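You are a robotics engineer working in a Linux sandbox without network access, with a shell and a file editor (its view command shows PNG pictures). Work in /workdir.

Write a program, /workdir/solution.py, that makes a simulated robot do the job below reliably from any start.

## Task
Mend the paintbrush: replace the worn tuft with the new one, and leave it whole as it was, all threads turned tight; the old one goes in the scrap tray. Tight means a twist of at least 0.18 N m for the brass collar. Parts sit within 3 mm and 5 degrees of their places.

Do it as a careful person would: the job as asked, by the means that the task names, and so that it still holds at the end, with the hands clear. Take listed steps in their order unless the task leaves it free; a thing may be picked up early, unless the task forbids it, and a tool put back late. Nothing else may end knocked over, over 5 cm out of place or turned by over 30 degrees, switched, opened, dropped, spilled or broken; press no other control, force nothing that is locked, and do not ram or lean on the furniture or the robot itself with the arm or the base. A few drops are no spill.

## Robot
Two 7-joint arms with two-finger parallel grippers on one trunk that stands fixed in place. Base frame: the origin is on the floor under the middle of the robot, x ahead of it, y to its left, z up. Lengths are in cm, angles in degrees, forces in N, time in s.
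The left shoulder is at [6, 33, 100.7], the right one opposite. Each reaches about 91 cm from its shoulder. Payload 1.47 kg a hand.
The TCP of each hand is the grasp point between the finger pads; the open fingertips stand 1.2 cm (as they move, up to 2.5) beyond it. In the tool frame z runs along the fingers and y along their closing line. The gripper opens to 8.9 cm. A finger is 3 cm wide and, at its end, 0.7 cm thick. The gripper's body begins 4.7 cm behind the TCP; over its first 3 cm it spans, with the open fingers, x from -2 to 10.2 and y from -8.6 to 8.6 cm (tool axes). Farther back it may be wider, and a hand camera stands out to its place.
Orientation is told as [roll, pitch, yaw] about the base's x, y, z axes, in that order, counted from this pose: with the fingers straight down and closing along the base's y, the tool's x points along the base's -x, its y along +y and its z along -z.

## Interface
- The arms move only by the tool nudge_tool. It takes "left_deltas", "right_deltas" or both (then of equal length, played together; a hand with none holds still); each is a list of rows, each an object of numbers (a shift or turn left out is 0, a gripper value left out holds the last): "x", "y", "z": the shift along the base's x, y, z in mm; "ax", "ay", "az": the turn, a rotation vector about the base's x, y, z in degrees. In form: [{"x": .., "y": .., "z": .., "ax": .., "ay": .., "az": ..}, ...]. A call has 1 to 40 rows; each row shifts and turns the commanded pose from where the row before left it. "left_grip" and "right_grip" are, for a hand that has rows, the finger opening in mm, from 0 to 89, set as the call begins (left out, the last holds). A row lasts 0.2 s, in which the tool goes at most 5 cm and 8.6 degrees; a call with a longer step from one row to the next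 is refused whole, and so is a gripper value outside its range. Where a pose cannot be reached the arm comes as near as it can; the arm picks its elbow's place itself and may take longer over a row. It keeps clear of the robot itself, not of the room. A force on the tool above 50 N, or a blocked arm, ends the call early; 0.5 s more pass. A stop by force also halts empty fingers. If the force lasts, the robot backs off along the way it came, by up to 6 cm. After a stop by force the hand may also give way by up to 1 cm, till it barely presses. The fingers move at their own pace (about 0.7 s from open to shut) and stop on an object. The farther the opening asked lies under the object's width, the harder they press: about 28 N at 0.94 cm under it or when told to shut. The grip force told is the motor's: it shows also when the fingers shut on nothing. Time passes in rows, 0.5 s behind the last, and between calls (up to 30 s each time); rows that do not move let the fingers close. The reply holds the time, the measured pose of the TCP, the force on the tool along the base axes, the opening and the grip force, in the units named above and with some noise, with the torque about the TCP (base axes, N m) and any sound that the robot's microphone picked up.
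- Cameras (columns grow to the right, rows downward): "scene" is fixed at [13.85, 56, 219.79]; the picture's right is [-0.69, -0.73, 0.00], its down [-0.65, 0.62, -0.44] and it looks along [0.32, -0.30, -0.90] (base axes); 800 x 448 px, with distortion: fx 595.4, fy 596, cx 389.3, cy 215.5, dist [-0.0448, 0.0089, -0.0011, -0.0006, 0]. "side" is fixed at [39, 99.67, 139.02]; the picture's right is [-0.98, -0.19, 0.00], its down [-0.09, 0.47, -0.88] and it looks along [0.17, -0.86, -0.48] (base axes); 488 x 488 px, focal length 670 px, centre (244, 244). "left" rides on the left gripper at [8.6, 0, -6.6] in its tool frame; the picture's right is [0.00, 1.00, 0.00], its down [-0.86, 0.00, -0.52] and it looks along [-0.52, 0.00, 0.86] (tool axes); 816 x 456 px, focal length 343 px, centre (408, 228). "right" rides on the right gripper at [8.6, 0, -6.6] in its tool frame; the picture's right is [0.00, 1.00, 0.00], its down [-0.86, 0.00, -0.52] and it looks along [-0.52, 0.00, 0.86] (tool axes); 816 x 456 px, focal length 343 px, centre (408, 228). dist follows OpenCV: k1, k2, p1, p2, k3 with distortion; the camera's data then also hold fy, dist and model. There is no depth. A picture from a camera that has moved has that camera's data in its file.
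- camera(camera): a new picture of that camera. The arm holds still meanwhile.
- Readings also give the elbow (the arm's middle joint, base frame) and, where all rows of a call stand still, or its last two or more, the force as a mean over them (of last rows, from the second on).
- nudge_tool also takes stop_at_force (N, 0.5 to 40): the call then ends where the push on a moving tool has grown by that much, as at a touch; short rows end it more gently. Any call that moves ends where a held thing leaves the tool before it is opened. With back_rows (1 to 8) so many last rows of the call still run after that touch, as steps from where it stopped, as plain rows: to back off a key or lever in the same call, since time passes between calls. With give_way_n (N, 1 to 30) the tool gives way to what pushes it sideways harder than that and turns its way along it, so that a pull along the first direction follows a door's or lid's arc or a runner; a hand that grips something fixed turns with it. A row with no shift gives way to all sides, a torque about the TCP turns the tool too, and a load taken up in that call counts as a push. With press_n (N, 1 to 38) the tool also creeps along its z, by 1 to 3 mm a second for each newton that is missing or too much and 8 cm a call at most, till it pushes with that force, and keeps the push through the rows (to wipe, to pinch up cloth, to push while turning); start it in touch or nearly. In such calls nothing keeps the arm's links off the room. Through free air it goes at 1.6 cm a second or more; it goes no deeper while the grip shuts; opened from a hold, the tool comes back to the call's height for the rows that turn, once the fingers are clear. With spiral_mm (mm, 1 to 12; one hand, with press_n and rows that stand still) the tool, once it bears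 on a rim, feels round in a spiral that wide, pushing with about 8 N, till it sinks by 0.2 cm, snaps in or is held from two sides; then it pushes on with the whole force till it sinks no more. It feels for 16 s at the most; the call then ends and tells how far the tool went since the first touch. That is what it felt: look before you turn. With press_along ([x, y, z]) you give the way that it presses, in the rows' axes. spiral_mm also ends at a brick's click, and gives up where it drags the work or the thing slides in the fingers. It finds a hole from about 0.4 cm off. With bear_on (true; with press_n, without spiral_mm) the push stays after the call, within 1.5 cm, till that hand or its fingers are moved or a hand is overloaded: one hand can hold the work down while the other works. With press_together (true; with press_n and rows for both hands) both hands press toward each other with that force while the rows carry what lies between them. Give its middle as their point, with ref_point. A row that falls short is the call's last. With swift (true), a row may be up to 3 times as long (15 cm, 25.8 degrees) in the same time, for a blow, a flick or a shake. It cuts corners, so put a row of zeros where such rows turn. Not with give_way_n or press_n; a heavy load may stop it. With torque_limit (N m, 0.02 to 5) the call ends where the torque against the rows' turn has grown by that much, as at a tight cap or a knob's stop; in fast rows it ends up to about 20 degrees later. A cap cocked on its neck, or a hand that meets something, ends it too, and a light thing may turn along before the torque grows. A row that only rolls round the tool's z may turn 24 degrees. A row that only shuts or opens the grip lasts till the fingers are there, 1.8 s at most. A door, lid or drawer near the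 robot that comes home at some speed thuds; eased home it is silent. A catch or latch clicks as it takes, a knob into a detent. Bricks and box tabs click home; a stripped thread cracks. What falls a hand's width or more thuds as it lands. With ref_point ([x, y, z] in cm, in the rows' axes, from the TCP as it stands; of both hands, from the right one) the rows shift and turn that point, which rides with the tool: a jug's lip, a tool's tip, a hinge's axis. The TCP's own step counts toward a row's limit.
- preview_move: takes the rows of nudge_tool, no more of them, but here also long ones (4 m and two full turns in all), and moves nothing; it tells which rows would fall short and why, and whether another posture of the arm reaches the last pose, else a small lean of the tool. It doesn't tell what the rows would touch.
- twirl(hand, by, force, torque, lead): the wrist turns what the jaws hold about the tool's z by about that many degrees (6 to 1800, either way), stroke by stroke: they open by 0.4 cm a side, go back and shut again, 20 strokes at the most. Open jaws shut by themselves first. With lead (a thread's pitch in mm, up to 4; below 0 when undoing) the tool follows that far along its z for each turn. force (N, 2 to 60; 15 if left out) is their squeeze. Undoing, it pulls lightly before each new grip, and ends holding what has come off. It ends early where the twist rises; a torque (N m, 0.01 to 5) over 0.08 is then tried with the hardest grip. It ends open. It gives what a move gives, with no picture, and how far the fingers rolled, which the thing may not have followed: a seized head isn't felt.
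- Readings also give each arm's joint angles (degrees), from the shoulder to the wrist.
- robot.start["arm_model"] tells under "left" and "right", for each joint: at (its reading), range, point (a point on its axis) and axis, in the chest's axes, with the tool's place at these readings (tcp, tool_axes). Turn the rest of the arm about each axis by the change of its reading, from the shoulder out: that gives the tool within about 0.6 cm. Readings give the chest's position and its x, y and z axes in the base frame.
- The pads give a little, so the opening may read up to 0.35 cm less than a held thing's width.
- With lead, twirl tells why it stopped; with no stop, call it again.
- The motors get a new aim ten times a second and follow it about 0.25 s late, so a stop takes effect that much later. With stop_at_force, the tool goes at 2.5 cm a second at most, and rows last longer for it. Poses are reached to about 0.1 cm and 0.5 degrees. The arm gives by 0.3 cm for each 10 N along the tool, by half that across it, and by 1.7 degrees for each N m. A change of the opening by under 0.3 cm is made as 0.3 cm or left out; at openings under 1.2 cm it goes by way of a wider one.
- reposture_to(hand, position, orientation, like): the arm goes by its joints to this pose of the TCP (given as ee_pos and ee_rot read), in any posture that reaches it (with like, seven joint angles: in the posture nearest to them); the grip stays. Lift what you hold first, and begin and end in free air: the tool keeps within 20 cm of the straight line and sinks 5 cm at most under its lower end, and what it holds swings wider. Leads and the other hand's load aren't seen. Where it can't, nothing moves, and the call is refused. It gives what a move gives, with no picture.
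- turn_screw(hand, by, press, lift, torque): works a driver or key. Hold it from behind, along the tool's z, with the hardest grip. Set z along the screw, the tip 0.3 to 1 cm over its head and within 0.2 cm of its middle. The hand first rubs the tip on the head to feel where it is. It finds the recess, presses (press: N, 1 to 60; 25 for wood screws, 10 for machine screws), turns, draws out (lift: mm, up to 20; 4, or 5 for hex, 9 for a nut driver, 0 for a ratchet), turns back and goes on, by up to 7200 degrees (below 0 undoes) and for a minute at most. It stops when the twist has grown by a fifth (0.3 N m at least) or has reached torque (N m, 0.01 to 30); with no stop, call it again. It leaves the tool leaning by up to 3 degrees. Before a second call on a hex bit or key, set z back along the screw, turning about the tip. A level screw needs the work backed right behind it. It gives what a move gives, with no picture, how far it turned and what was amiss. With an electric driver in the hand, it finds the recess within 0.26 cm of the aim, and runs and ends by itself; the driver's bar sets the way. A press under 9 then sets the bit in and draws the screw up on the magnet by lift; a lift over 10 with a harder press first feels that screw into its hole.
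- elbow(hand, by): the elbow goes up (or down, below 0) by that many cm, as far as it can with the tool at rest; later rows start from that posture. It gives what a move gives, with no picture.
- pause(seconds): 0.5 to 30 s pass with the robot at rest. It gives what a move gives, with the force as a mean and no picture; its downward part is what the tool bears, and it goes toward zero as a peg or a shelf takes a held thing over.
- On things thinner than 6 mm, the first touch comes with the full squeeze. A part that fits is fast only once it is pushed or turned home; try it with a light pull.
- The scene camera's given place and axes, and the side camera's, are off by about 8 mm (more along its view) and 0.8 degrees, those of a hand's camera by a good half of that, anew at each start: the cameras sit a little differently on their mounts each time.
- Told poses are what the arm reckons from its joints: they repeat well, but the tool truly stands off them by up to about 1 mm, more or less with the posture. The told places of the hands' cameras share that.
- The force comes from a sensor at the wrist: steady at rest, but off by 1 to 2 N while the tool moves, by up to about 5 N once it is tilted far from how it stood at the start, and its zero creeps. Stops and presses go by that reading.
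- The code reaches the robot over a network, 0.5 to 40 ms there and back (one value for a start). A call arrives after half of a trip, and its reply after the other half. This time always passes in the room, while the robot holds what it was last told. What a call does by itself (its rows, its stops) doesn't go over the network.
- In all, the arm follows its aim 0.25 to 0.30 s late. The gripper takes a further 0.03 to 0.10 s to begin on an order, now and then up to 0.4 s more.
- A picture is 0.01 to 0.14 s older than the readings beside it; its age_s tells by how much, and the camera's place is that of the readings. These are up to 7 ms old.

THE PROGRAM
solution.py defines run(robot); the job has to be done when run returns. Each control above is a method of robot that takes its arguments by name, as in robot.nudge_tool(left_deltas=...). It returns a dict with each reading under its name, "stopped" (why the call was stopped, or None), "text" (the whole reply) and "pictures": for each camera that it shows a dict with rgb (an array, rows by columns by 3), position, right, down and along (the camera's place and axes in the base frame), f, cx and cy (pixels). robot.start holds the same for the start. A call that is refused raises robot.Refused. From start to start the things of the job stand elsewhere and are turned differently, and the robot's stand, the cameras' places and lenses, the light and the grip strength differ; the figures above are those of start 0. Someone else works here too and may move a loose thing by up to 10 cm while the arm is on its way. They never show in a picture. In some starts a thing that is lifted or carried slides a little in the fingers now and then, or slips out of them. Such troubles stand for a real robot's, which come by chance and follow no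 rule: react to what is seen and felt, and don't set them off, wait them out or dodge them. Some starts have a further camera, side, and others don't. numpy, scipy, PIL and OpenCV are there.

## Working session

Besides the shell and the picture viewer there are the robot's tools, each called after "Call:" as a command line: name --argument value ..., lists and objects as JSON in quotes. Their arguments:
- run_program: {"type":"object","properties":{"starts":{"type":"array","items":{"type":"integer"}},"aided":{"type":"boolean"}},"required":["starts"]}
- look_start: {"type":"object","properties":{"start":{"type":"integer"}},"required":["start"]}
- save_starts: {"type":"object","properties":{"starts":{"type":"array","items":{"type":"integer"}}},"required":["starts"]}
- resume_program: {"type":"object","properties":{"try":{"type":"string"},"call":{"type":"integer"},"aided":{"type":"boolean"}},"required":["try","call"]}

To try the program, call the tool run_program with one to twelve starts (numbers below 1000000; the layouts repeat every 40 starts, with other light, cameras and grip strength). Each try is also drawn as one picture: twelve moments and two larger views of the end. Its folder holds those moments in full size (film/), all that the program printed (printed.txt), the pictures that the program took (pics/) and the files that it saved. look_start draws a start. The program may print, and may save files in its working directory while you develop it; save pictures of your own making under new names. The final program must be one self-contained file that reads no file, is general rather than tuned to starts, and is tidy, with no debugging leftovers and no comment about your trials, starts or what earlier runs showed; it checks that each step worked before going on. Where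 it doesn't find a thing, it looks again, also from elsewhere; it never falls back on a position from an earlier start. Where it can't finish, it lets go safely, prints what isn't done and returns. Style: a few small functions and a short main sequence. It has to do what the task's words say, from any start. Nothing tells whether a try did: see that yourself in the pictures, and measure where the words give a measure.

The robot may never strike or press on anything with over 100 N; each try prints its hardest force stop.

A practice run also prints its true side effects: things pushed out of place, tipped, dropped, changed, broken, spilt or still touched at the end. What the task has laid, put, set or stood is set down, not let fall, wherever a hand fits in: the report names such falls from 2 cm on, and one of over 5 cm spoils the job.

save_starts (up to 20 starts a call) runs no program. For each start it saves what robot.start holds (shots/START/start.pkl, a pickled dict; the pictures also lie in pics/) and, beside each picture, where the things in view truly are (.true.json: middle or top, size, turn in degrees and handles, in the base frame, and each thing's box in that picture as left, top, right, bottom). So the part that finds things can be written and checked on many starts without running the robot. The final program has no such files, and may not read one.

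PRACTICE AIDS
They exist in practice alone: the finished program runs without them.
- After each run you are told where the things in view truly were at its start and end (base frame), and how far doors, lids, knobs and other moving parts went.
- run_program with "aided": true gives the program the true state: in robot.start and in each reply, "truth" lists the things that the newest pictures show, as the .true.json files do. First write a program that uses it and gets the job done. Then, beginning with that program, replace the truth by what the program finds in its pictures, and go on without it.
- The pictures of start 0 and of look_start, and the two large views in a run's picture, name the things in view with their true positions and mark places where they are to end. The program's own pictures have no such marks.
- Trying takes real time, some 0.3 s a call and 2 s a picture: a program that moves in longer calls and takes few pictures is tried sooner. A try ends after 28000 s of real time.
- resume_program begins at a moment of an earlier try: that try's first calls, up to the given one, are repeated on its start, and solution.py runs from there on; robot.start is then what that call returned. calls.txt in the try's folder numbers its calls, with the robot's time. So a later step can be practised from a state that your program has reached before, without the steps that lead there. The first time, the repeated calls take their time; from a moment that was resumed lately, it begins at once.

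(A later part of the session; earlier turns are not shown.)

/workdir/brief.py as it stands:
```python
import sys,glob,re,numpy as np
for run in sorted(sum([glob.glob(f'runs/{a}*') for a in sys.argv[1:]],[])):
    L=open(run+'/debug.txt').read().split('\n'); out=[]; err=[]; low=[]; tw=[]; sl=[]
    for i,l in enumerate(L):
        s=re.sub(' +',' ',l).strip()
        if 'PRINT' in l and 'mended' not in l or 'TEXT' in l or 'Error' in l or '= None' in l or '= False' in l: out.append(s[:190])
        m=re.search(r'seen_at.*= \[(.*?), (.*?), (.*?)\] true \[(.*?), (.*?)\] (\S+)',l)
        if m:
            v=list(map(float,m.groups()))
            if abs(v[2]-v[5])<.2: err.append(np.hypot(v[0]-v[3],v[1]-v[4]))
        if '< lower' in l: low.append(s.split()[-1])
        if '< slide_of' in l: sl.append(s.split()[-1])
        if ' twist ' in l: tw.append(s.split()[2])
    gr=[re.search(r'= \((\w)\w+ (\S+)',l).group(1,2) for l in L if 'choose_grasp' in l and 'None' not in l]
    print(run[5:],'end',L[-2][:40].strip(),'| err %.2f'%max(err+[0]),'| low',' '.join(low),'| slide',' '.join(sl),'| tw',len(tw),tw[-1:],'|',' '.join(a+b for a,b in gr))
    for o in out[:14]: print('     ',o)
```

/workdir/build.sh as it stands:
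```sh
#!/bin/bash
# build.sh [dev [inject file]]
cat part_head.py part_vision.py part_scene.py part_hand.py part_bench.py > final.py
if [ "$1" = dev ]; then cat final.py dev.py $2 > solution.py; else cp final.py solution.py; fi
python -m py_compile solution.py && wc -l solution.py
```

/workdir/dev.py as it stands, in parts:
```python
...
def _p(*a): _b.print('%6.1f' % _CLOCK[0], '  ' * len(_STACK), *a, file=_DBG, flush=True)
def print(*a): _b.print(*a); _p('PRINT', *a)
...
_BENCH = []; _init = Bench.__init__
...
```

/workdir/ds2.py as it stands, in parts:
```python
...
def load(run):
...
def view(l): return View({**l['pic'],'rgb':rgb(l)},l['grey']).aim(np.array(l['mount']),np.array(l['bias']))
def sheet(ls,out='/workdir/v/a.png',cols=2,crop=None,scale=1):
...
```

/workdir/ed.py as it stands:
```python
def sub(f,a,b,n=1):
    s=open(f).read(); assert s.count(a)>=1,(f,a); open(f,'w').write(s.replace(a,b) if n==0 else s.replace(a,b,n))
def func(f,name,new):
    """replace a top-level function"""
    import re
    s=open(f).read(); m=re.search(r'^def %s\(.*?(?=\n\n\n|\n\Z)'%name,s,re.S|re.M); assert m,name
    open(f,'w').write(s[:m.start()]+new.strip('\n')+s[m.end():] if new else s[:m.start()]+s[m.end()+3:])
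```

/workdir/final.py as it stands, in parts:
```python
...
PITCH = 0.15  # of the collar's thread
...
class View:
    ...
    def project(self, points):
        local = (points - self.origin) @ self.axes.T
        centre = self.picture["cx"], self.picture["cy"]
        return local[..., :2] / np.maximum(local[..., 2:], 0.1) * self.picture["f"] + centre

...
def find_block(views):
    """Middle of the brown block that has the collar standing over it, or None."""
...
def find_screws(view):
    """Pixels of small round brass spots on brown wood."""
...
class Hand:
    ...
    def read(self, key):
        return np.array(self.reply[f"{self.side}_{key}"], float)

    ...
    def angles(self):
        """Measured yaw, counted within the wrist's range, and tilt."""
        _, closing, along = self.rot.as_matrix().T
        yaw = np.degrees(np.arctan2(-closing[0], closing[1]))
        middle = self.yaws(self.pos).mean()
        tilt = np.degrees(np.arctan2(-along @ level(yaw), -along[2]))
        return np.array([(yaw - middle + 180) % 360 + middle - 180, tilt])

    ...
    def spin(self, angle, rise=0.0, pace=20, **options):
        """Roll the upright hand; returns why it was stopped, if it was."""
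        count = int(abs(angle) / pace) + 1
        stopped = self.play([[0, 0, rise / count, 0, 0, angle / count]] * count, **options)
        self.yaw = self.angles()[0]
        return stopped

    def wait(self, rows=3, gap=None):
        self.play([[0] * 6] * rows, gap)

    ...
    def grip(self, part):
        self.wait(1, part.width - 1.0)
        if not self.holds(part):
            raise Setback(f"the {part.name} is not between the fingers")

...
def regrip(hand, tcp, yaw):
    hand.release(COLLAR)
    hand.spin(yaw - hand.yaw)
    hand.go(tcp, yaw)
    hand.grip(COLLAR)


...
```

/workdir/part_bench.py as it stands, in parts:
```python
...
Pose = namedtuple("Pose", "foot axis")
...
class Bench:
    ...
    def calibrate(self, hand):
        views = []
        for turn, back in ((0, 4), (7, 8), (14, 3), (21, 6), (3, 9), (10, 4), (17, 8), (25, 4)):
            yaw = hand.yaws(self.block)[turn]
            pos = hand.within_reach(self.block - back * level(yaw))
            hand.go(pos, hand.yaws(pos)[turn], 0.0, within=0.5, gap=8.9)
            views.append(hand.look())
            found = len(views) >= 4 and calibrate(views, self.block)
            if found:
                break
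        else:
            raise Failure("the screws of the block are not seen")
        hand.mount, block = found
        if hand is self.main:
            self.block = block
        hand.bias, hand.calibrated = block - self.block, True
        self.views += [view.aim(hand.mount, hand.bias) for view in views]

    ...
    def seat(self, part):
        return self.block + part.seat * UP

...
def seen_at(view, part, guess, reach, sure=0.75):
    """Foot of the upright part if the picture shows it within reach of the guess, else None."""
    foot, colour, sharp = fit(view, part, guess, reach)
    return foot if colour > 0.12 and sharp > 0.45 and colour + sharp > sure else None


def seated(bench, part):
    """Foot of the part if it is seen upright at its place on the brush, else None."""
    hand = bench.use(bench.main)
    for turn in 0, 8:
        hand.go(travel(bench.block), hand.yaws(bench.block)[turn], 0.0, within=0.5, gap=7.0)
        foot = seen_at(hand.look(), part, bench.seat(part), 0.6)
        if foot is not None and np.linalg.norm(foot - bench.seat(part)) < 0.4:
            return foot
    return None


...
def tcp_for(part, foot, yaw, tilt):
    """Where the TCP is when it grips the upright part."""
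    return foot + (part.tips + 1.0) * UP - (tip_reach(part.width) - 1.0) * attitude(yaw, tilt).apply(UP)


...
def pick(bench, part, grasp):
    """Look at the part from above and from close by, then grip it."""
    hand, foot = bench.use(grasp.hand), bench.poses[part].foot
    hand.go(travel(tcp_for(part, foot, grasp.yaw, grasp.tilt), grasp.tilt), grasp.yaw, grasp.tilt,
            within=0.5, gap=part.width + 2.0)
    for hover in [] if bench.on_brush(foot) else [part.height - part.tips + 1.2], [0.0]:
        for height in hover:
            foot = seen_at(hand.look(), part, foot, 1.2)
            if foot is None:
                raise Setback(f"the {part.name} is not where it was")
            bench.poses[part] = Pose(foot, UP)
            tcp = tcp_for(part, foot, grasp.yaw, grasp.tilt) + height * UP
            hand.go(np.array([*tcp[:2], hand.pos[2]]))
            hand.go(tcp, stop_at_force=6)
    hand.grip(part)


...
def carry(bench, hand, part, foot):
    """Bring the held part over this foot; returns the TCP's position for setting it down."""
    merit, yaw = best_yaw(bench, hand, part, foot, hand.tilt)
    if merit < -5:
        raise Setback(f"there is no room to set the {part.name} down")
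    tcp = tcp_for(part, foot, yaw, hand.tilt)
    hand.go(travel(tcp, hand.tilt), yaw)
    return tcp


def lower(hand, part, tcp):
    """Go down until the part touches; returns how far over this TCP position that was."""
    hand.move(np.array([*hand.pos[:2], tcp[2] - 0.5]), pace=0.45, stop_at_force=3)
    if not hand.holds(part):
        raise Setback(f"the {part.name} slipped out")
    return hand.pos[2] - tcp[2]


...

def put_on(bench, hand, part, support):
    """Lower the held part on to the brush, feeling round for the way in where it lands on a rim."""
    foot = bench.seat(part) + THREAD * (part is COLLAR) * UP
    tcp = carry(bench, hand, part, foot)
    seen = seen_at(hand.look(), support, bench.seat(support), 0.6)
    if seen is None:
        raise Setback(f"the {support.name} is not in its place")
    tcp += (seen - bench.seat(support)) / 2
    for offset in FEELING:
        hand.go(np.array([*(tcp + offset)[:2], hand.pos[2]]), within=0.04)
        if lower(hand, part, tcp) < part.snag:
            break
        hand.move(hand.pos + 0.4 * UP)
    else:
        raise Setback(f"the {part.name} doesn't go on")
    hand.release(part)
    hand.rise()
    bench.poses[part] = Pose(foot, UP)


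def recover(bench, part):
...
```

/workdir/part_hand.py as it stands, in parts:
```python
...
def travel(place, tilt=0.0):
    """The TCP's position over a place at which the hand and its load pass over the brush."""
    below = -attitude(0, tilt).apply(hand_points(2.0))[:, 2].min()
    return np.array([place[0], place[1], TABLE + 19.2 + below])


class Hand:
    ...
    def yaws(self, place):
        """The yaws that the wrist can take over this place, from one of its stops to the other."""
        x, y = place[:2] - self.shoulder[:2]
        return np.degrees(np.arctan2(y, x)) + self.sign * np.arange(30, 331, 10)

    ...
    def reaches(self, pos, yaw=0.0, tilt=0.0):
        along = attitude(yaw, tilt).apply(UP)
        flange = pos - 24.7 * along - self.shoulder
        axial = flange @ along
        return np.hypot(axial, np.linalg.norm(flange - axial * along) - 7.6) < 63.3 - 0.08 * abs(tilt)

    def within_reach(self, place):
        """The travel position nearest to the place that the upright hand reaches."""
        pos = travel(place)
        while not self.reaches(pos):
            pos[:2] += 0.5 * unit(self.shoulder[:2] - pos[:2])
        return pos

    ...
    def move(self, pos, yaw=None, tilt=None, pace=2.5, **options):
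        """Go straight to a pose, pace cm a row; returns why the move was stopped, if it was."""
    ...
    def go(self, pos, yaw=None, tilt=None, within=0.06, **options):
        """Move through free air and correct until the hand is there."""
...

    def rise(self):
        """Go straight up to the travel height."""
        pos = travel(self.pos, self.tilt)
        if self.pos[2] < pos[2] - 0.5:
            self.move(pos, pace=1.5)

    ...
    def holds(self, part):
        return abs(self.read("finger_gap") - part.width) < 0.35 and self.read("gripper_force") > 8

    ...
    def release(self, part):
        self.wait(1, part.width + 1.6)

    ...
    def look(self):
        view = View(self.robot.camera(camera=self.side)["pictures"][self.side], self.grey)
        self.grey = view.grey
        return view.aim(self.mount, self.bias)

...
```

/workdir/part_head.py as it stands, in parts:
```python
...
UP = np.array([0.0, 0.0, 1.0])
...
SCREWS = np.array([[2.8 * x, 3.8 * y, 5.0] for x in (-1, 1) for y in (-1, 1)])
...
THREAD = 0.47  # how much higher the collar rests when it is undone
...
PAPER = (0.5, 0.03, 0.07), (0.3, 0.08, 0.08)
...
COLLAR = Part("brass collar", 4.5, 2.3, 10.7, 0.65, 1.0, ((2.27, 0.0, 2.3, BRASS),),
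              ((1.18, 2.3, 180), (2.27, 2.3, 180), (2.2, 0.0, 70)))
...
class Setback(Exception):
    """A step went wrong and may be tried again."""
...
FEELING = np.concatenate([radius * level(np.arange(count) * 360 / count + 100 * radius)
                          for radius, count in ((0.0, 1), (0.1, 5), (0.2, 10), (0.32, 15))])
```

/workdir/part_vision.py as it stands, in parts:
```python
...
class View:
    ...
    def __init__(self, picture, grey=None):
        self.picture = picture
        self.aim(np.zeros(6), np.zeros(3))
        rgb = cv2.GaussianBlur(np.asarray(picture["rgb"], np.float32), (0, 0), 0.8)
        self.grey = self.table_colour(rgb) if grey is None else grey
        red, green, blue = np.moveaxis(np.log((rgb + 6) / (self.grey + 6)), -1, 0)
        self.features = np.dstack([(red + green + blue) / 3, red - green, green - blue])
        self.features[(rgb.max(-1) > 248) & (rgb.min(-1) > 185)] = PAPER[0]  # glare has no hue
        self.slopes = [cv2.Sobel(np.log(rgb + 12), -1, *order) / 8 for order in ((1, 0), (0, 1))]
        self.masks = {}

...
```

```bash
cd /workdir && sed -n '/mount  new tuft/,/recover/p' runs/020_start119/debug.txt | cut -c1-150 | grep -v '< fit' | head -12; sed -n '/mount  new tuft/,/lower/p' runs/020_start112/debug.txt | cut -c1-150 | grep -v '< fit' | head -12; python - <<'EOF'
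from ds2 import *
for r in '020_start119','020_start112':
    for l in load(r):
        if 240<l['t']<275: print(l['t'],l['tag'],l['side'],np.round(l['pos'],1),l['rot'])
EOF
```

```text
 217.3  > mount  new tuft handle
 217.3    < choose_grasp  new tuft [65.0, 1.02, 84.5] = (right -12 -267.44) 
 217.3    > pick  new tuft (right -12 -267.44)
 233.0      < calibrate (   ) [65.0, 1.02, 74.0] = ([0.35, -0.06, 0.34, 0.0, 0.0, 0.0] [65.05, 0.99, 74.0]) 
 235.4      < seen_at  new tuft [68.92, -6.87, 74.0] 1.20 = [68.99, -6.85, 74.0] true [69.0, -6.9] 74.0 tilt 0
 244.1      < seen_at  new tuft [68.99, -6.85, 74.0] 1.20 = [68.98, -6.82, 74.0] true [69.0, -6.9] 74.0 tilt 0
 254.6    > put_on  right new tuft handle
 257.9  PRINT Trying again: the right hand doesn't reach [64.7  1.  95.9].
 257.9  > recover  new tuft
 278.6  > mount  new tuft handle
 278.6    < choose_grasp  new tuft [65.0, 1.02, 84.5] = (left 0 -16.79) 
 278.6    > pick  new tuft (left 0 -16.79)
 224.7  > mount  new tuft handle
 224.7    < choose_grasp  new tuft [64.96, 0.94, 84.5] = (right -12 -12.97) 
 224.7    > pick  new tuft (right -12 -12.97)
 240.8      < calibrate (   ) [64.96, 0.94, 74.0] = ([-0.02, -0.41, -1.34, 0.01, -0.0, 0.0] [64.97, 0.86, 74.0]) 
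 247.1      < seen_at  new tuft [69.2, -13.65, 74.0] 1.20 = [69.17, -13.56, 74.0] true [69.2, -13.5] 74.0 tilt 0
 253.7      < seen_at  new tuft [69.17, -13.56, 74.0] 1.20 = [69.22, -13.53, 74.0] true [69.2, -13.5] 74.0 tilt 0
 263.2    > put_on  right new tuft handle
 266.8      < seen_at  handle [64.96, 0.94, 83.9] 0.60 = [64.96, 0.97, 83.9] true [65.0, 1.0] 74.6 tilt 0
 272.5      < lower right new tuft [64.65, 0.96, 90.57] = 0.80 
244.1 mount pick right [69.  -7.2 85.1] [-0.1, -12.2, 92.8]
266.2 recover put_down right [ 51.7 -15.9  95.8] [0.0, -11.9, -9.8]
240.8 mount pick right [67.  -3.6 95.8] [0.2, 0.1, 145.8]
247.1 mount pick right [ 68.8 -13.4  95.7] [0.1, -12.1, -12.9]
253.7 mount pick right [ 68.9 -13.5  85. ] [-0.4, -11.9, -13.0]
266.8 mount put_on right [64.7  0.9 96. ] [-0.3, -12.2, -0.4]
```

```bash
cd /workdir && python - <<'EOF'
from ed import *
B='part_bench.py'; H='part_hand.py'
sub('part_vision.py','''        self.features[(rgb.max(-1) > 248) & (rgb.min(-1) > 185)] = PAPER[0]  # glare has no hue
''','''        self.features[(rgb > np.minimum(1.35 * self.grey, 205)).all(-1)] = PAPER[0]  # glare has no hue
''')
sub(H,"< 63.3 - 0.08 * abs(tilt)","< 63.3 - 0.04 * abs(tilt)")
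sub(H,'''    def within_reach(self, place):
        """The travel position nearest to the place that the upright hand reaches."""
        pos = travel(place)
        while not self.reaches(pos):
''','''    def within_reach(self, place, tilt=0.0):
        """The travel position nearest to the place that the hand reaches at every yaw."""
        pos = travel(place, tilt)
        while not all(self.reaches(pos, yaw, tilt) for yaw in range(0, 360, 30)):
''')
sub(H,'''    def rise(self):''','''    def fly(self, place, yaw, tilt=0.0, **options):
        """Travel to over a place, turning nearer to the shoulder if the way is out of reach."""
        pos = travel(place, tilt)
        way = np.linspace([*self.pos, self.yaw, self.tilt], [*pos, yaw, tilt], 20)[1:]
        if not all(self.reaches(step[:3], *step[3:]) for step in way):
            turning = self.within_reach(place, max(tilt, self.tilt, key=abs))
            self.move(turning)
            self.move(turning, yaw, tilt)
        self.go(pos, yaw, tilt, **options)

    def rise(self):''')
sub(B,"hand.go(pos, hand.yaws(pos)[turn], 0.0, within=0.5, gap=8.9)","hand.fly(pos, hand.yaws(pos)[turn], within=0.5, gap=8.9)",0)
sub(B,"hand.go(travel(bench.block), hand.yaws(bench.block)[turn], 0.0, within=0.5, gap=7.0)","hand.fly(bench.block, hand.yaws(bench.block)[turn], within=0.5, gap=7.0)")
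sub(B,'''    hand.go(travel(tcp_for(part, foot, grasp.yaw, grasp.tilt), grasp.tilt), grasp.yaw, grasp.tilt,
            within=0.5, gap=part.width + 2.0)''','''    hand.fly(tcp_for(part, foot, grasp.yaw, grasp.tilt), grasp.yaw, grasp.tilt, within=0.5, gap=part.width + 2.0)''')
sub(B,"    hand.go(travel(tcp, hand.tilt), yaw)\n","    hand.fly(tcp, yaw, hand.tilt)\n")
func(B,'put_on','''
def put_on(bench, hand, part, support):
    """Lower the held part on to the brush. If it lands on a rim, see how far off it is and feel
    round there for the way in."""
    foot = bench.seat(part) + THREAD * (part is COLLAR) * UP
    tcp = carry(bench, hand, part, foot)
    axis = seen_at(hand.look(), support, bench.seat(support), 0.6)
    if axis is None:
        raise Setback(f"the {support.name} is not in its place")
    tcp += (axis - bench.seat(support)) / 2
    if not goes_on(hand, part, tcp):
        landed = seen_at(hand.look(), part, axis + support.height * UP, 0.6)
        if landed is not None:
            tcp[:2] -= (landed - axis)[:2]
        if not any(goes_on(hand, part, tcp + offset) for offset in FEELING):
            raise Setback(f"the {part.name} doesn't go on")
    hand.release(part)
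    hand.rise()
    bench.poses[part] = Pose(foot, UP)
''')
sub(B,'def put_on(','''def goes_on(hand, part, tcp):
    """Come clear of any rim and lower the held part here; tells whether it went all the way."""
    if hand.pos[2] < travel(tcp, hand.tilt)[2] - 0.5:
        hand.move(hand.pos + 0.4 * UP)
    hand.go(np.array([*tcp[:2], hand.pos[2]]), within=0.04)
    return lower(hand, part, tcp) < part.snag


def put_on(''')
EOF
cat > inj1.py <<'EOF'

# injected drops: the n-th call of a kind with the part held opens the fingers midway
_DROP = {}
def _plan(spy):
    import hashlib
    k = int(abs(spy.start['left_ee_pos'][0]) * 100 + abs(spy.start['right_ee_pos'][1]) * 100)
    return k
def _inject(spy, name, k):
    if name != 'nudge_tool' or _DROP.get('done'): return
    side = 'left' if 'left_deltas' in k else 'right'
    h = [x for x in _BENCH[0].hands if x.side == side][0]; rows = k[side + '_deltas']
    if not h.holds(COLLAR) or 'put_down' not in _STACK: return
    if np.hypot(sum(r['x'] for r in rows), sum(r['y'] for r in rows)) > 50:
        n = max(1, int(len(rows) * np.random.default_rng(_plan(spy)).uniform(.3, 1)))
        spy.r.nudge_tool(**{side + '_deltas': rows[:n - 1] or [{'z': 0}]})
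        k[side + '_deltas'] = rows[n - 1:] + [{'z': 0}] * 3; k[side + '_grip'] = 50.0
        _DROP['done'] = True; _p('INJECT drop', n, len(rows))
EOF
./build.sh dev
```

```text
943 solution.py
```

Call:
run_program --starts '[125,110,119]' --aided true

```text
start 125: the program ran to its end; ended at 453 s after 300 calls; force stops 0; side effects: none; picture: runs/021_start125/film.png
truly, at the start (base frame, cm): new tuft middle [62.1, -14.1, 77.7], turned -10.0 degrees; twine bridle middle [60.0, 1.0, 87.9], turned -90.0 degrees; brass collar middle [60.0, 1.0, 85.8], turned -90.0 degrees; worn tuft middle [60.0, 1.0, 88.2], turned -90.0 degrees; scrap tray top [49.1, 15.5, 74.4], turned -74.0 degrees; paintbrush handle middle [60.0, 1.0, 79.9], turned -90.0 degrees; scrap tray middle [49.1, 15.5, 75.3], turned -74.0 degrees; locking peg middle [64.1, -36.9, 76.5], turned -90.0 degrees; short cane middle [68.7, -32.8, 77.8], turned -90.0 degrees; brush stock middle [51.1, -43.0, 75.1], turned -90.0 degrees; short cane middle [68.7, -36.9, 77.8], turned -90.0 degrees
truly, at the end (base frame, cm): new tuft middle [60.0, 1.0, 88.2], turned 2.0 degrees; twine bridle middle [59.9, 1.0, 87.9], turned -50.0 degrees; brass collar middle [60.0, 1.0, 85.8], turned -97.0 degrees; worn tuft middle [48.6, 16.0, 78.1], turned -73.0 degrees; scrap tray top [49.1, 15.5, 74.4], turned -74.0 degrees; madder red t-shirt middle [48.2, 50.4, 76.6], its own corners (two of the hem, then the upper outer ends) [[50.0, 49.7, 74.1], [46.6, 55.5, 74.1], [44.4, 59.1, 74.5], [54.8, 43.1, 74.1]], the middle of its top edge [48.1, 61.9, 74.1], 24% lying open; brush stock middle [51.1, -43.0, 75.1], turned -90.0 degrees; locking peg middle [64.1, -45.1, 76.5], turned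 -90.0 degrees; short cane middle [68.7, -49.2, 77.8], turned -90.0 degrees; short cane middle [68.7, -45.1, 77.8], turned -90.0 degrees; locking peg middle [64.1, -36.9, 76.5], turned -90.0 degrees; short cane middle [68.7, -41.0, 77.8], turned -90.0 degrees; short cane middle [68.7, -36.9, 77.8], turned -90.0 degrees; short cane middle [68.7, -32.8, 77.8], turned -90.0 degrees; brush yoke middle [52.0, -78.0, 74.5], turned -87.0 degrees; rake brush leaflet middle [84.4, -60.0, 87.3], turned -90.0 degrees
The brush is mended.

start 110: the program ran to its end; ended at 369 s after 248 calls; force stops 0; side effects: none; picture: runs/021_start110/film.png
truly, at the start (base frame, cm): new tuft middle [66.3, -3.8, 77.7], turned -147.0 degrees; twine bridle middle [60.0, -9.0, 87.9], turned -90.0 degrees; brass collar middle [60.0, -9.0, 85.8], turned -90.0 degrees; worn tuft middle [60.0, -9.0, 88.2], turned -90.0 degrees; scrap tray top [56.6, 9.2, 74.4], turned -71.0 degrees; paintbrush handle middle [60.0, -9.0, 79.9], turned -90.0 degrees; scrap tray middle [56.6, 9.2, 75.3], turned -71.0 degrees
truly, at the end (base frame, cm): new tuft middle [66.3, -3.8, 77.7], turned -147.0 degrees; twine bridle middle [49.1, -9.0, 74.9], turned -85.0 degrees; brass collar middle [60.0, -8.9, 86.3], turned -89.0 degrees; worn tuft middle [60.0, -9.0, 88.2], turned 92.0 degrees; scrap tray top [56.6, 9.2, 74.4], turned -71.0 degrees; madder red t-shirt middle [48.2, 40.4, 76.6], its own corners (two of the hem, then the upper outer ends) [[50.0, 39.7, 74.1], [46.6, 45.5, 74.1], [44.4, 49.1, 74.5], [54.8, 33.1, 74.1]], the middle of its top edge [48.2, 51.9, 74.1], 24% lying open; brush stock middle [51.1, -53.0, 75.1], turned -90.0 degrees; locking peg middle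 [64.1, -46.9, 76.5], turned -90.0 degrees; locking peg middle [64.1, -55.1, 76.5], turned -90.0 degrees; short cane middle [68.7, -51.0, 77.8], turned -90.0 degrees; short cane middle [68.7, -46.9, 77.8], turned -90.0 degrees; short cane middle [68.7, -55.1, 77.8], turned -90.0 degrees; short cane middle [68.7, -42.8, 77.8], turned -90.0 degrees; short cane middle [68.7, -59.2, 77.8], turned -90.0 degrees; rake brush leaflet middle [84.4, -70.0, 87.3], turned -90.0 degrees
Trying again: the brass collar slipped out.
Stopped: the brass collar doesn't come off. Not done: unscrew the brass collar; take off the clamp ring; put the worn tuft in the scrap tray; set in the new tuft; put back the clamp ring; screw on the brass collar; put back the twine bridle.

start 119: the program ran to its end; ended at 507 s after 343 calls; force stops 0; side effects: none; picture: runs/021_start119/film.png
truly, at the start (base frame, cm): new tuft middle [69.0, -6.9, 77.7], turned 72.0 degrees; twine bridle middle [65.0, 1.0, 87.9], turned -90.0 degrees; brass collar middle [65.0, 1.0, 85.8], turned -90.0 degrees; worn tuft middle [65.0, 1.0, 88.2], turned -90.0 degrees; scrap tray top [62.9, 17.3, 74.4], turned -104.0 degrees
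truly, at the end (base frame, cm): new tuft middle [65.0, 1.0, 88.2], turned -33.0 degrees; twine bridle middle [65.0, 1.1, 87.9], turned -91.0 degrees; brass collar middle [65.0, 1.0, 85.8], turned 60.0 degrees; worn tuft middle [62.9, 18.2, 78.1], turned -76.0 degrees; scrap tray top [62.9, 17.3, 74.4], turned -104.0 degrees; madder red t-shirt middle [53.2, 50.4, 76.6], its own corners (two of the hem, then the upper outer ends) [[55.0, 49.6, 74.1], [51.6, 55.5, 74.1], [49.4, 59.1, 74.5], [59.8, 43.1, 74.1]], the middle of its top edge [53.2, 61.9, 74.1], 24% lying open; brush stock middle [56.1, -43.0, 75.1], turned -90.0 degrees; locking peg middle [69.1, -45.1, 76.5], turned -90.0 degrees; locking peg middle [69.1, -36.9, 76.5], turned -90.0 degrees; short cane middle [73.7, -49.2, 77.8], turned -90.0 degrees; short cane middle [73.7, -45.1, 77.8], turned -90.0 degrees; short cane middle [73.7, -41.0, 77.8], turned -90.0 degrees; short cane middle [73.7, -36.9, 77.8], turned -90.0 degrees; short cane middle [73.7, -32.8, 77.8], turned -90.0 degrees; brush yoke middle [57.0, -78.0, 74.5], turned -87.0 degrees; rake brush leaflet middle [89.4, -60.0, 87.3], turned -90.0 degrees
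The brush is mended.
```

```bash
cd /workdir && python brief.py 021
```

```text
021_start110 end 364.9  PRINT Stopped: the brass collar | err 0.12 | low -0.02 | slide  | tw 0 [] | r0
      136.5 TEXT ['stopped in row 4 (right hand): the held thing left the tool; the commanded pose is now the measured one'] [60.08, -8.94, 95.68] [29.5, 24.5, -7.1, 86.3, 3.4, 69.5, -142.3]
      136.5 PRINT Trying again: the brass collar slipped out.
      229.7 < comes_off right = False
      252.9 < comes_off right = False
      276.7 < comes_off right = False
      297.4 < comes_off right = False
      318.7 < comes_off right = False
      341.9 < comes_off right = False
      363.9 < comes_off right = False
      364.9 PRINT Stopped: the brass collar doesn't come off. Not done: unscrew the brass collar; take off the clamp ring; put the worn tuft in the scrap tray; set in the new tuft; put back the cl
021_start119 end 504.0  PRINT The brush is mended. | err 0.15 | low 0.03 0.09 -0.05 0.02 0.01 -0.07 1.36 1.43 1.42 1.43 -0.02 0.00 | slide  | tw 29 ['0.43'] | l0 l0 l0 r-12 l0 l0 l0
021_start125 end 449.4  PRINT The brush is mended. | err 0.17 | low 0.05 -0.01 -0.03 -0.04 0.02 -0.08 -0.06 -0.04 | slide  | tw 17 ['0.37'] | r0 r0 r0 r0 r0 r0 r0
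      16.7 < calibrate ( ) [58.5, -0.5, 74.0] = None
      22.8 < calibrate ( ) [58.5, -0.5, 74.0] = None
```

```bash
cd /workdir && sed -n '/> unscrew/,$p' runs/021_start110/debug.txt | cut -c1-170 | head -20; cat > t2.py <<'EOF'
from ds2 import *
A=load('021_start110')
ls=[l for l in A if l['t']>100]
for l in ls: print(l['t'],l['tag'],np.round(l['pos'],2),l['gap'],{k:(t['centre'],t['tilt']) for k,t in l['truth'].items() if k in('brass collar','clamp ring','worn tuft','paintbrush handle')})
sheet(ls[:6],cols=3,crop=(250,0,570,330),scale=1.2)
EOF
python t2.py
```

```text
  50.5  > unscrew  brass collar
  52.1      < fit  brass collar [60.14, -8.99, 84.7] 0.60 = ([60.12, -8.99, 84.7] 0.63 0.65) 
  52.1    < seen_at  brass collar [60.14, -8.99, 84.7] 0.60 = [60.12, -8.99, 84.7] true [60.0, -9.0] 84.7 tilt 0
 134.9    < comes_off  right = True 
 136.5    TEXT ['stopped in row 4 (right hand): the held thing left the tool; the commanded pose is now the measured one'] [60.08, -8.94, 95.68] [29.5, 24.5, -7.1, 86.3, 
 136.5  PRINT Trying again: the brass collar slipped out.
 136.5  > recover  brass collar
 138.2    > search  brass collar [60.14, -8.99, 84.7]
 139.2        < fit  brass collar [60.14, -8.99, 84.7] 0.60 = ([60.3, -9.04, 84.7] 0.62 0.62) 
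 139.2      < seen_at  brass collar [60.14, -8.99, 84.7] 0.60 = [60.3, -9.04, 84.7] true [60.0, -9.0] 85.1 tilt 0
 139.2    < search = ([60.14, -8.99, 84.7] [0.0, 0.0, 1.0]) 
 139.2  > unscrew  brass collar
 140.1      < fit  brass collar [60.14, -8.99, 84.7] 0.60 = ([60.31, -9.05, 84.7] 0.63 0.60) 
 140.1    < seen_at  brass collar [60.14, -8.99, 84.7] 0.60 = [60.31, -9.05, 84.7] true [60.0, -9.0] 85.1 tilt 0
 229.7    < comes_off  right = False 
 252.9    < comes_off  right = False 
 276.7    < comes_off  right = False 
 297.4    < comes_off  right = False 
 318.7    < comes_off  right = False 
 341.9    < comes_off  right = False 
134.9 unscrew comes_off [60.08 -8.98 90.8 ] 4.49 {'clamp ring': ([60.1, -9.0, 86.1], 0), 'brass collar': ([60.2, -9.0, 89.0], 0), 'worn tuft': ([60.0, -8.9, 88.2], 0), 'paintbrush handle': ([60.0, -8.9, 79.9], 0)}
139.2 recover search [60.21 -8.95 95.7 ] 7.04 {'clamp ring': ([59.9, -8.9, 86.1], 0), 'brass collar': ([60.0, -9.0, 86.3], 0), 'worn tuft': ([60.0, -9.0, 88.2], 0), 'paintbrush handle': ([60.0, -9.0, 79.9], 0)}
140.1 unscrew [60.09 -9.05 95.75] 7.04 {'clamp ring': ([59.9, -8.9, 86.1], 0), 'brass collar': ([60.0, -9.0, 86.3], 0), 'worn tuft': ([60.0, -9.0, 88.2], 0), 'paintbrush handle': ([60.0, -9.0, 79.9], 0)}
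227.8 unscrew comes_off [60.24 -9.06 90.85] 4.51 {'clamp ring': ([60.0, -9.1, 88.7], 0), 'brass collar': ([60.0, -9.0, 88.8], 0), 'worn tuft': ([60.0, -9.0, 90.7], 0), 'paintbrush handle': ([60.0, -9.0, 82.5], 0)}
251.0 unscrew comes_off [60.23 -8.98 90.77] 4.49 {'clamp ring': ([60.1, -9.0, 88.7], 0), 'brass collar': ([60.1, -8.9, 88.8], 0), 'worn tuft': ([60.1, -8.9, 90.7], 0), 'paintbrush handle': ([60.1, -8.9, 82.5], 0)}
274.8 unscrew comes_off [60.24 -9.03 90.83] 4.51 {'clamp ring': ([60.0, -9.0, 88.7], 0), 'brass collar': ([60.0, -9.0, 88.8], 0), 'worn tuft': ([60.0, -9.0, 90.7], 0), 'paintbrush handle': ([60.0, -9.0, 82.5], 0)}
295.6 unscrew comes_off [60.18 -9.02 90.78] 4.49 {'clamp ring': ([60.0, -8.9, 88.7], 1), 'brass collar': ([59.9, -8.9, 88.8], 1), 'worn tuft': ([59.9, -8.9, 90.7], 1), 'paintbrush handle': ([60.0, -8.9, 82.5], 1)}
316.9 unscrew comes_off [60.24 -9.   90.75] 4.49 {'clamp ring': ([60.0, -8.9, 88.7], 0), 'brass collar': ([60.0, -8.9, 88.8], 0), 'worn tuft': ([60.0, -8.9, 90.7], 0), 'paintbrush handle': ([60.0, -8.9, 82.5], 0)}
340.0 unscrew comes_off [60.2  -9.   90.81] 4.49 {'clamp ring': ([60.1, -9.1, 88.7], 0), 'brass collar': ([60.1, -9.0, 88.8], 0), 'worn tuft': ([60.1, -9.0, 90.7], 0), 'paintbrush handle': ([60.0, -9.0, 82.5], 0)}
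362.0 unscrew comes_off [60.22 -9.05 90.78] 4.51 {'clamp ring': ([60.0, -9.0, 88.7], 0), 'brass collar': ([60.0, -9.0, 88.8], 0), 'worn tuft': ([59.9, -9.0, 90.7], 0), 'paintbrush handle': ([60.0, -9.0, 82.5], 0)}
```

View /workdir/v/a.png

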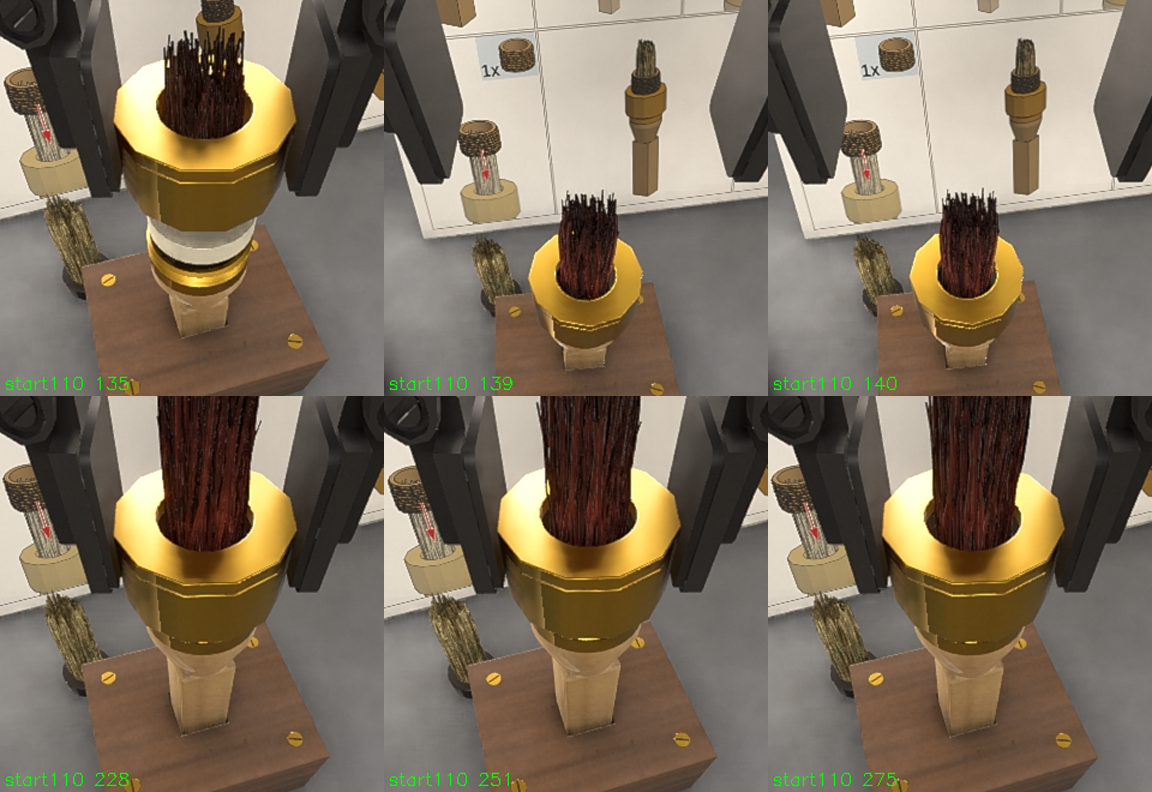

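```bash
cd /workdir && awk '$2>135 && $2<141' runs/021_start110/calls.txt; cat final.py > solution.py && cat >> solution.py <<'EOF'

def run(robot):
    h=Hand(robot,'right'); h.yaw=h.angles()[0]
    def st():
        T={t['name']:t for t in robot.camera(camera='right')['truth']}
        return [(T[n]['centre'],T[n]['yaw']) if n in T else None for n in('brass collar','paintbrush handle')]
    def test(tag):
        h.wait(); f=h.read('contact_force'); start=h.pos
        h.move(start+2.5*UP,pace=.45,stop_at_force=7); print(tag,'F',f,st()); h.move(start,pace=.45,stop_at_force=10)
    for x in 60.03,60.23:
        tcp=tcp_for(COLLAR,np.array([x,-9.0,74.])+(COLLAR.seat+THREAD)*UP,0,0)
        first,last=sorted(h.yaws(tcp)[[1,19]])
        h.go(np.array([*tcp[:2],h.pos[2]]),first,0.0,gap=6.5); h.go(tcp); h.grip(COLLAR); test(f'{x} plain')
        regrip(h,tcp,first); h.spin(last-first,PITCH/2,pace=15); test('stroke')
        regrip(h,tcp,last); test('regrip')
        h.release(COLLAR)
EOF
```

```text
87 136.5 s nudge_tool
88 138.2 s nudge_tool
89 139.2 s nudge_tool
90 139.2 s camera
91 140.1 s nudge_tool
92 140.1 s camera
```

Call:
resume_program --try "021_start110" --call 90 --aided true

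```text
start 110: the program ran to its end; ended at 213 s after 60 calls; force stops 0; side effects: none; picture: runs/022_start110/film.png
truly, at the start (base frame, cm): new tuft middle [66.3, -3.8, 77.7], turned -147.0 degrees; twine bridle middle [60.0, -9.0, 87.9], turned -90.0 degrees; brass collar middle [60.0, -9.0, 85.8], turned -90.0 degrees; worn tuft middle [60.0, -9.0, 88.2], turned -90.0 degrees; scrap tray top [56.6, 9.2, 74.4], turned -71.0 degrees; paintbrush handle middle [60.0, -9.0, 79.9], turned -90.0 degrees; scrap tray middle [56.6, 9.2, 75.3], turned -71.0 degrees
truly, at the end (base frame, cm): new tuft middle [66.3, -3.8, 77.7], turned -147.0 degrees; clamp ring middle [60.0, -8.9, 86.1], turned -101.0 degrees; twine bridle middle [49.1, -9.0, 74.9], turned -85.0 degrees; brass collar middle [60.0, -8.9, 86.3], turned -90.0 degrees; worn tuft middle [60.0, -8.9, 88.2], turned -104.0 degrees; scrap tray top [56.6, 9.2, 74.4], turned -71.0 degrees; paintbrush handle middle [60.0, -8.9, 79.9], turned -90.0 degrees; scrap tray middle [56.6, 9.2, 75.3], turned -71.0 degrees; paintbrush leaflet middle [83.1, -18.1, 87.3], turned -87.0 degrees; madder red t-shirt middle [48.2, 40.4, 76.6], its own corners (two of the hem, then the upper outer ends) [[50.0, 39.7, 74.1], [46.6, 45.5, 74.1], [44.4, 49.1, 74.5], [54.8, 33.1, 74.1]], the middle of its top edge [48.2, 51.9, 74.1], 24% lying open; short cane middle [68.7, -42.8, 77.8], turned -90.0 degrees; locking peg middle [64.1, -46.9, 76.5], turned -90.0 degrees; short cane middle [68.7, -46.9, 77.8], turned -90.0 degrees; short cane middle [68.7, -51.0, 77.8], turned -90.0 degrees
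60.03 plain F [ 0.2 -0.2  0.3] [([59.9, -9.0, 88.8], -91.0), ([59.9, -9.0, 82.4], -90.0)]
stroke F [0.5 0.5 0. ] [([60.1, -9.0, 88.9], -90.0), ([60.0, -9.0, 82.5], -90.0)]
regrip F [-0.1  0.   0.2] [([59.9, -9.0, 88.8], -90.0), ([60.0, -9.0, 82.5], -90.0)]
60.23 plain F [ 0.  -0.2  0.5] [([60.1, -8.9, 88.9], -90.0), ([60.0, -8.9, 82.6], -89.0)]
stroke F [ 0.  -0.8  0.3] [([59.9, -8.9, 88.8], -90.0), ([60.0, -8.9, 82.5], -91.0)]
regrip F [0.  0.1 0. ] [([60.0, -9.0, 88.8], -90.0), ([60.0, -9.0, 82.4], -90.0)]
```

```bash
cd /workdir && cat final.py > solution.py && cat >> solution.py <<'EOF'

def run(robot):
    h=Hand(robot,'right'); h.yaw=h.angles()[0]
    def st():
        T={t['name']:t for t in robot.camera(camera='right')['truth']}
        return [(T[n]['centre'][2],T[n]['yaw']) if n in T else None for n in('brass collar','paintbrush handle','worn tuft')]
    def say(tag): h.wait(); print(tag,round(h.yaw),round(h.pos[2],2),h.read('contact_force')[2],h.read('ft_torque')[2],*st())
    tcp=tcp_for(COLLAR,np.array([60.05,-9.0,74.])+(COLLAR.seat+THREAD)*UP,0,0)
    first,last=sorted(h.yaws(tcp)[[1,19]])
    h.go(np.array([*tcp[:2],h.pos[2]]),first,0.0,gap=6.5); h.go(tcp); h.grip(COLLAR); say('grip')
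    for i in range(3): h.spin(40,0.017,pace=15); say('turn')
    start=h.pos
    h.move(start+.6*UP,pace=.45); say('up')
    for i in range(3): h.spin(20,0,pace=15); say('turn')
    h.move(h.pos+1.5*UP,pace=.45); say('up')
    h.move(start,pace=.45,stop_at_force=10); say('down')
    h.release(COLLAR)
EOF
```

```text
(no output)
```

Call:
resume_program --try "021_start110" --call 90 --aided true

```text
start 110: the program ran to its end; ended at 174 s after 35 calls; force stops 0; side effects: none; picture: runs/023_start110/film.png
truly, at the start (base frame, cm): new tuft middle [66.3, -3.8, 77.7], turned -147.0 degrees; twine bridle middle [60.0, -9.0, 87.9], turned -90.0 degrees; brass collar middle [60.0, -9.0, 85.8], turned -90.0 degrees; worn tuft middle [60.0, -9.0, 88.2], turned -90.0 degrees; scrap tray top [56.6, 9.2, 74.4], turned -71.0 degrees; paintbrush handle middle [60.0, -9.0, 79.9], turned -90.0 degrees; scrap tray middle [56.6, 9.2, 75.3], turned -71.0 degrees
truly, at the end (base frame, cm): new tuft middle [66.3, -3.8, 77.7], turned -147.0 degrees; clamp ring middle [59.9, -8.9, 86.1], turned -98.0 degrees; twine bridle middle [49.1, -9.0, 74.9], turned -85.0 degrees; brass collar middle [60.0, -9.0, 86.3], turned -90.0 degrees; worn tuft middle [60.0, -9.0, 88.2], turned -99.0 degrees; scrap tray top [56.6, 9.2, 74.4], turned -71.0 degrees; paintbrush handle middle [60.0, -9.0, 79.9], turned -90.0 degrees; scrap tray middle [56.6, 9.2, 75.3], turned -71.0 degrees; paintbrush leaflet middle [83.1, -18.1, 87.3], turned -87.0 degrees; madder red t-shirt middle [48.2, 40.4, 76.6], its own corners (two of the hem, then the upper outer ends) [[50.0, 39.7, 74.1], [46.6, 45.5, 74.1], [44.4, 49.1, 74.5], [54.8, 33.1, 74.1]], the middle of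 its top edge [48.2, 51.9, 74.1], 24% lying open; short cane middle [68.7, -42.8, 77.8], turned -90.0 degrees; short cane middle [68.7, -46.9, 77.8], turned -90.0 degrees
grip -196 88.19 0.1 -0.02 (86.3, -92.0) (79.9, -90.0) (88.2, -93.0)
turn -157 88.21 0.1 -0.44 (86.3, -87.0) (80.0, -87.0) (88.2, -93.0)
turn -117 88.22 -0.3 -0.26 (86.3, -87.0) (80.0, -88.0) (88.2, -93.0)
turn -76 88.4 2.4 -0.01 (86.3, -88.0) (79.9, -88.0) (88.2, -95.0)
up -76 88.83 -1.9 -0.01 (86.7, -89.0) (80.4, -89.0) (88.6, -96.0)
turn -57 88.88 0.0 -0.29 (86.7, -87.0) (80.3, -88.0) (88.6, -95.0)
turn -37 88.84 -2.5 -0.53 (86.6, -87.0) (80.3, -87.0) (88.5, -96.0)
turn -16 88.77 -2.2 0.0 (86.5, -90.0) (80.1, -91.0) (88.4, -100.0)
up -16 90.4 -2.1 0.0 (88.1, -90.0) (81.7, -91.0) (90.0, -100.0)
down -16 88.62 2.8 0.0 (86.3, -91.0) (80.0, -91.0) (88.2, -100.0)
```

```bash
cd /workdir && cat final.py > solution.py && cat >> solution.py <<'EOF'

def run(robot):
    h=Hand(robot,'right'); h.yaw=h.angles()[0]
    def st():
        T={t['name']:t for t in robot.camera(camera='right')['truth']}
        return [(T[n]['foot_top_z'][0],T[n]['yaw'],T[n]['tilt']) if n in T else None for n in('brass collar','paintbrush handle')]
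    def say(tag): h.wait(); print(tag,round(h.yaw),round(h.pos[2],2),h.read('contact_force')[2],h.read('ft_torque')[2],h.read('finger_gap'),*st(),h.reply['text'].count('sound') and h.reply['text'][-200:])
    tcp=tcp_for(COLLAR,np.array([60.05,-9.0,74.])+(COLLAR.seat+THREAD)*UP,0,0)
    first,last=sorted(h.yaws(tcp)[[1,19]])
    h.go(np.array([*tcp[:2],h.pos[2]]),last,0.0,gap=6.5); h.go(tcp); h.grip(COLLAR); say('grip')
    for a in 5,10,15,30,60: h.spin(-a,-a/2400,pace=15); say('in')
    for a in 60,30,15,15,15,15: h.spin(a,a/2400,pace=15); say('out')
    start=h.pos
    h.move(h.pos+1.5*UP,pace=.45); say('up')
    h.move(start,pace=.45,stop_at_force=10); say('down')
    h.release(COLLAR)
EOF
```

```text
(no output)
```

Call:
resume_program --try "021_start110" --call 90 --aided true

```text
start 110: the program ran to its end; ended at 174 s after 45 calls; force stops 0; side effects: none; picture: runs/024_start110/film.png
truly, at the start (base frame, cm): new tuft middle [66.3, -3.8, 77.7], turned -147.0 degrees; twine bridle middle [60.0, -9.0, 87.9], turned -90.0 degrees; brass collar middle [60.0, -9.0, 85.8], turned -90.0 degrees; worn tuft middle [60.0, -9.0, 88.2], turned -90.0 degrees; scrap tray top [56.6, 9.2, 74.4], turned -71.0 degrees; paintbrush handle middle [60.0, -9.0, 79.9], turned -90.0 degrees; scrap tray middle [56.6, 9.2, 75.3], turned -71.0 degrees
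truly, at the end (base frame, cm): new tuft middle [66.3, -3.8, 77.7], turned -147.0 degrees; clamp ring middle [59.9, -8.9, 86.1], turned -92.0 degrees; twine bridle middle [49.1, -9.0, 74.9], turned -85.0 degrees; brass collar middle [60.0, -8.9, 86.3], turned -62.0 degrees; worn tuft middle [59.9, -9.0, 88.2], turned -93.0 degrees; scrap tray top [56.6, 9.2, 74.4], turned -71.0 degrees; paintbrush handle middle [60.0, -8.9, 79.9], turned -90.0 degrees; scrap tray middle [56.6, 9.2, 75.3], turned -71.0 degrees; paintbrush leaflet middle [83.1, -18.1, 87.3], turned -87.0 degrees; madder red t-shirt middle [48.2, 40.4, 76.6], its own corners (two of the hem, then the upper outer ends) [[50.0, 39.7, 74.1], [46.6, 45.5, 74.1], [44.4, 49.1, 74.5], [54.8, 33.1, 74.1]], the middle of its top edge [48.2, 51.9, 74.1], 24% lying open
grip -16 88.17 0.1 -0.01 4.49 (85.1, -92.0, 0) (74.6, -90.0, 0) 0
in -21 88.16 0.0 0.0 4.49 (85.1, -97.0, 0) (74.6, -92.0, 0) 0
in -31 88.16 0.0 -0.01 4.49 (85.1, -107.0, 0) (74.6, -92.0, 0) 0
in -46 88.15 -0.2 0.0 4.49 (85.1, -122.0, 0) (74.6, -92.0, 0) 0
in -76 88.14 0.1 -0.01 4.49 (85.1, -152.0, 0) (74.6, -92.0, 0) 0
in -136 88.13 0.1 -0.01 4.49 (85.1, 148.0, 0) (74.6, -92.0, 0) 0
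out -76 88.16 0.1 -0.02 4.49 (85.1, -152.0, 0) (74.6, -88.0, 0) 0
out -46 88.17 0.2 -0.01 4.49 (85.1, -122.0, 0) (74.6, -88.0, 0) 0
out -31 88.18 0.0 -0.01 4.49 (85.1, -107.0, 0) (74.6, -88.0, 0) 0
out -16 88.18 0.2 -0.01 4.49 (85.1, -92.0, 0) (74.6, -88.0, 0) 0
out -1 88.17 0.3 -0.01 4.49 (85.1, -77.0, 0) (74.6, -88.0, 0) 0
out 14 88.17 0.1 -0.01 4.49 (85.1, -62.0, 0) (74.6, -88.0, 0) 0
up 14 89.65 -1.1 -0.01 4.49 (86.6, -62.0, 0) (74.6, -88.0, 0) 0
down 14 88.2 -0.9 0.0 4.49 (85.1, -62.0, 0) (74.6, -90.0, 0) 0
```

```bash
cd /workdir && grep 'calibrate\|find_block' runs/021_start125/debug.txt runs/020_start125/debug.txt | cut -c1-170; cat > t2.py <<'EOF'
from ds2 import *
A=load('021_start125')
ls=A[2:8]
for l in ls:
    v=view(l); s=find_screws(v); im=cv2.imread(l['file'])
    for u,w in s: cv2.circle(im,(int(u),int(w)),9,(0,255,0),1)
    for u,w in v.project(SCREWS+[60,1,74]): cv2.circle(im,(int(u),int(w)),13,(255,0,255),1)
    l['im']=im; print(len(s),find_block([v]))
sheet(ls,cols=3,crop=(208,60,608,400),scale=1)
EOF
python t2.py
```

```text
runs/021_start125/debug.txt:   3.4    < find_block ( ) = [58.5, -0.5, 74.0] 
runs/021_start125/debug.txt:  16.7    < calibrate (   ) [58.5, -0.5, 74.0] = None 
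runs/021_start125/debug.txt:  22.8    < calibrate (    ) [58.5, -0.5, 74.0] = None 
runs/021_start125/debug.txt:  25.7    < calibrate (     ) [58.5, -0.5, 74.0] = ([-0.89, -0.64, 0.05, 0.0, -0.01, 0.0] [60.02, 0.94, 74.0]) 
runs/020_start125/debug.txt:   3.4    < find_block ( ) = [58.5, -0.5, 74.0] 
runs/020_start125/debug.txt:  17.1    < calibrate (   ) [58.5, -0.5, 74.0] = ([-0.94, -0.63, -0.0, 0.0, -0.01, 0.0] [60.01, 0.93, 74.0]) 
1 [59.5 -0.5 74. ]
2 [58.5  1.  74. ]
3 [59.5  2.  74. ]
2 [61.5  1.5 74. ]
0 [58.5  0.  74. ]
2 [59.   1.5 74. ]
```

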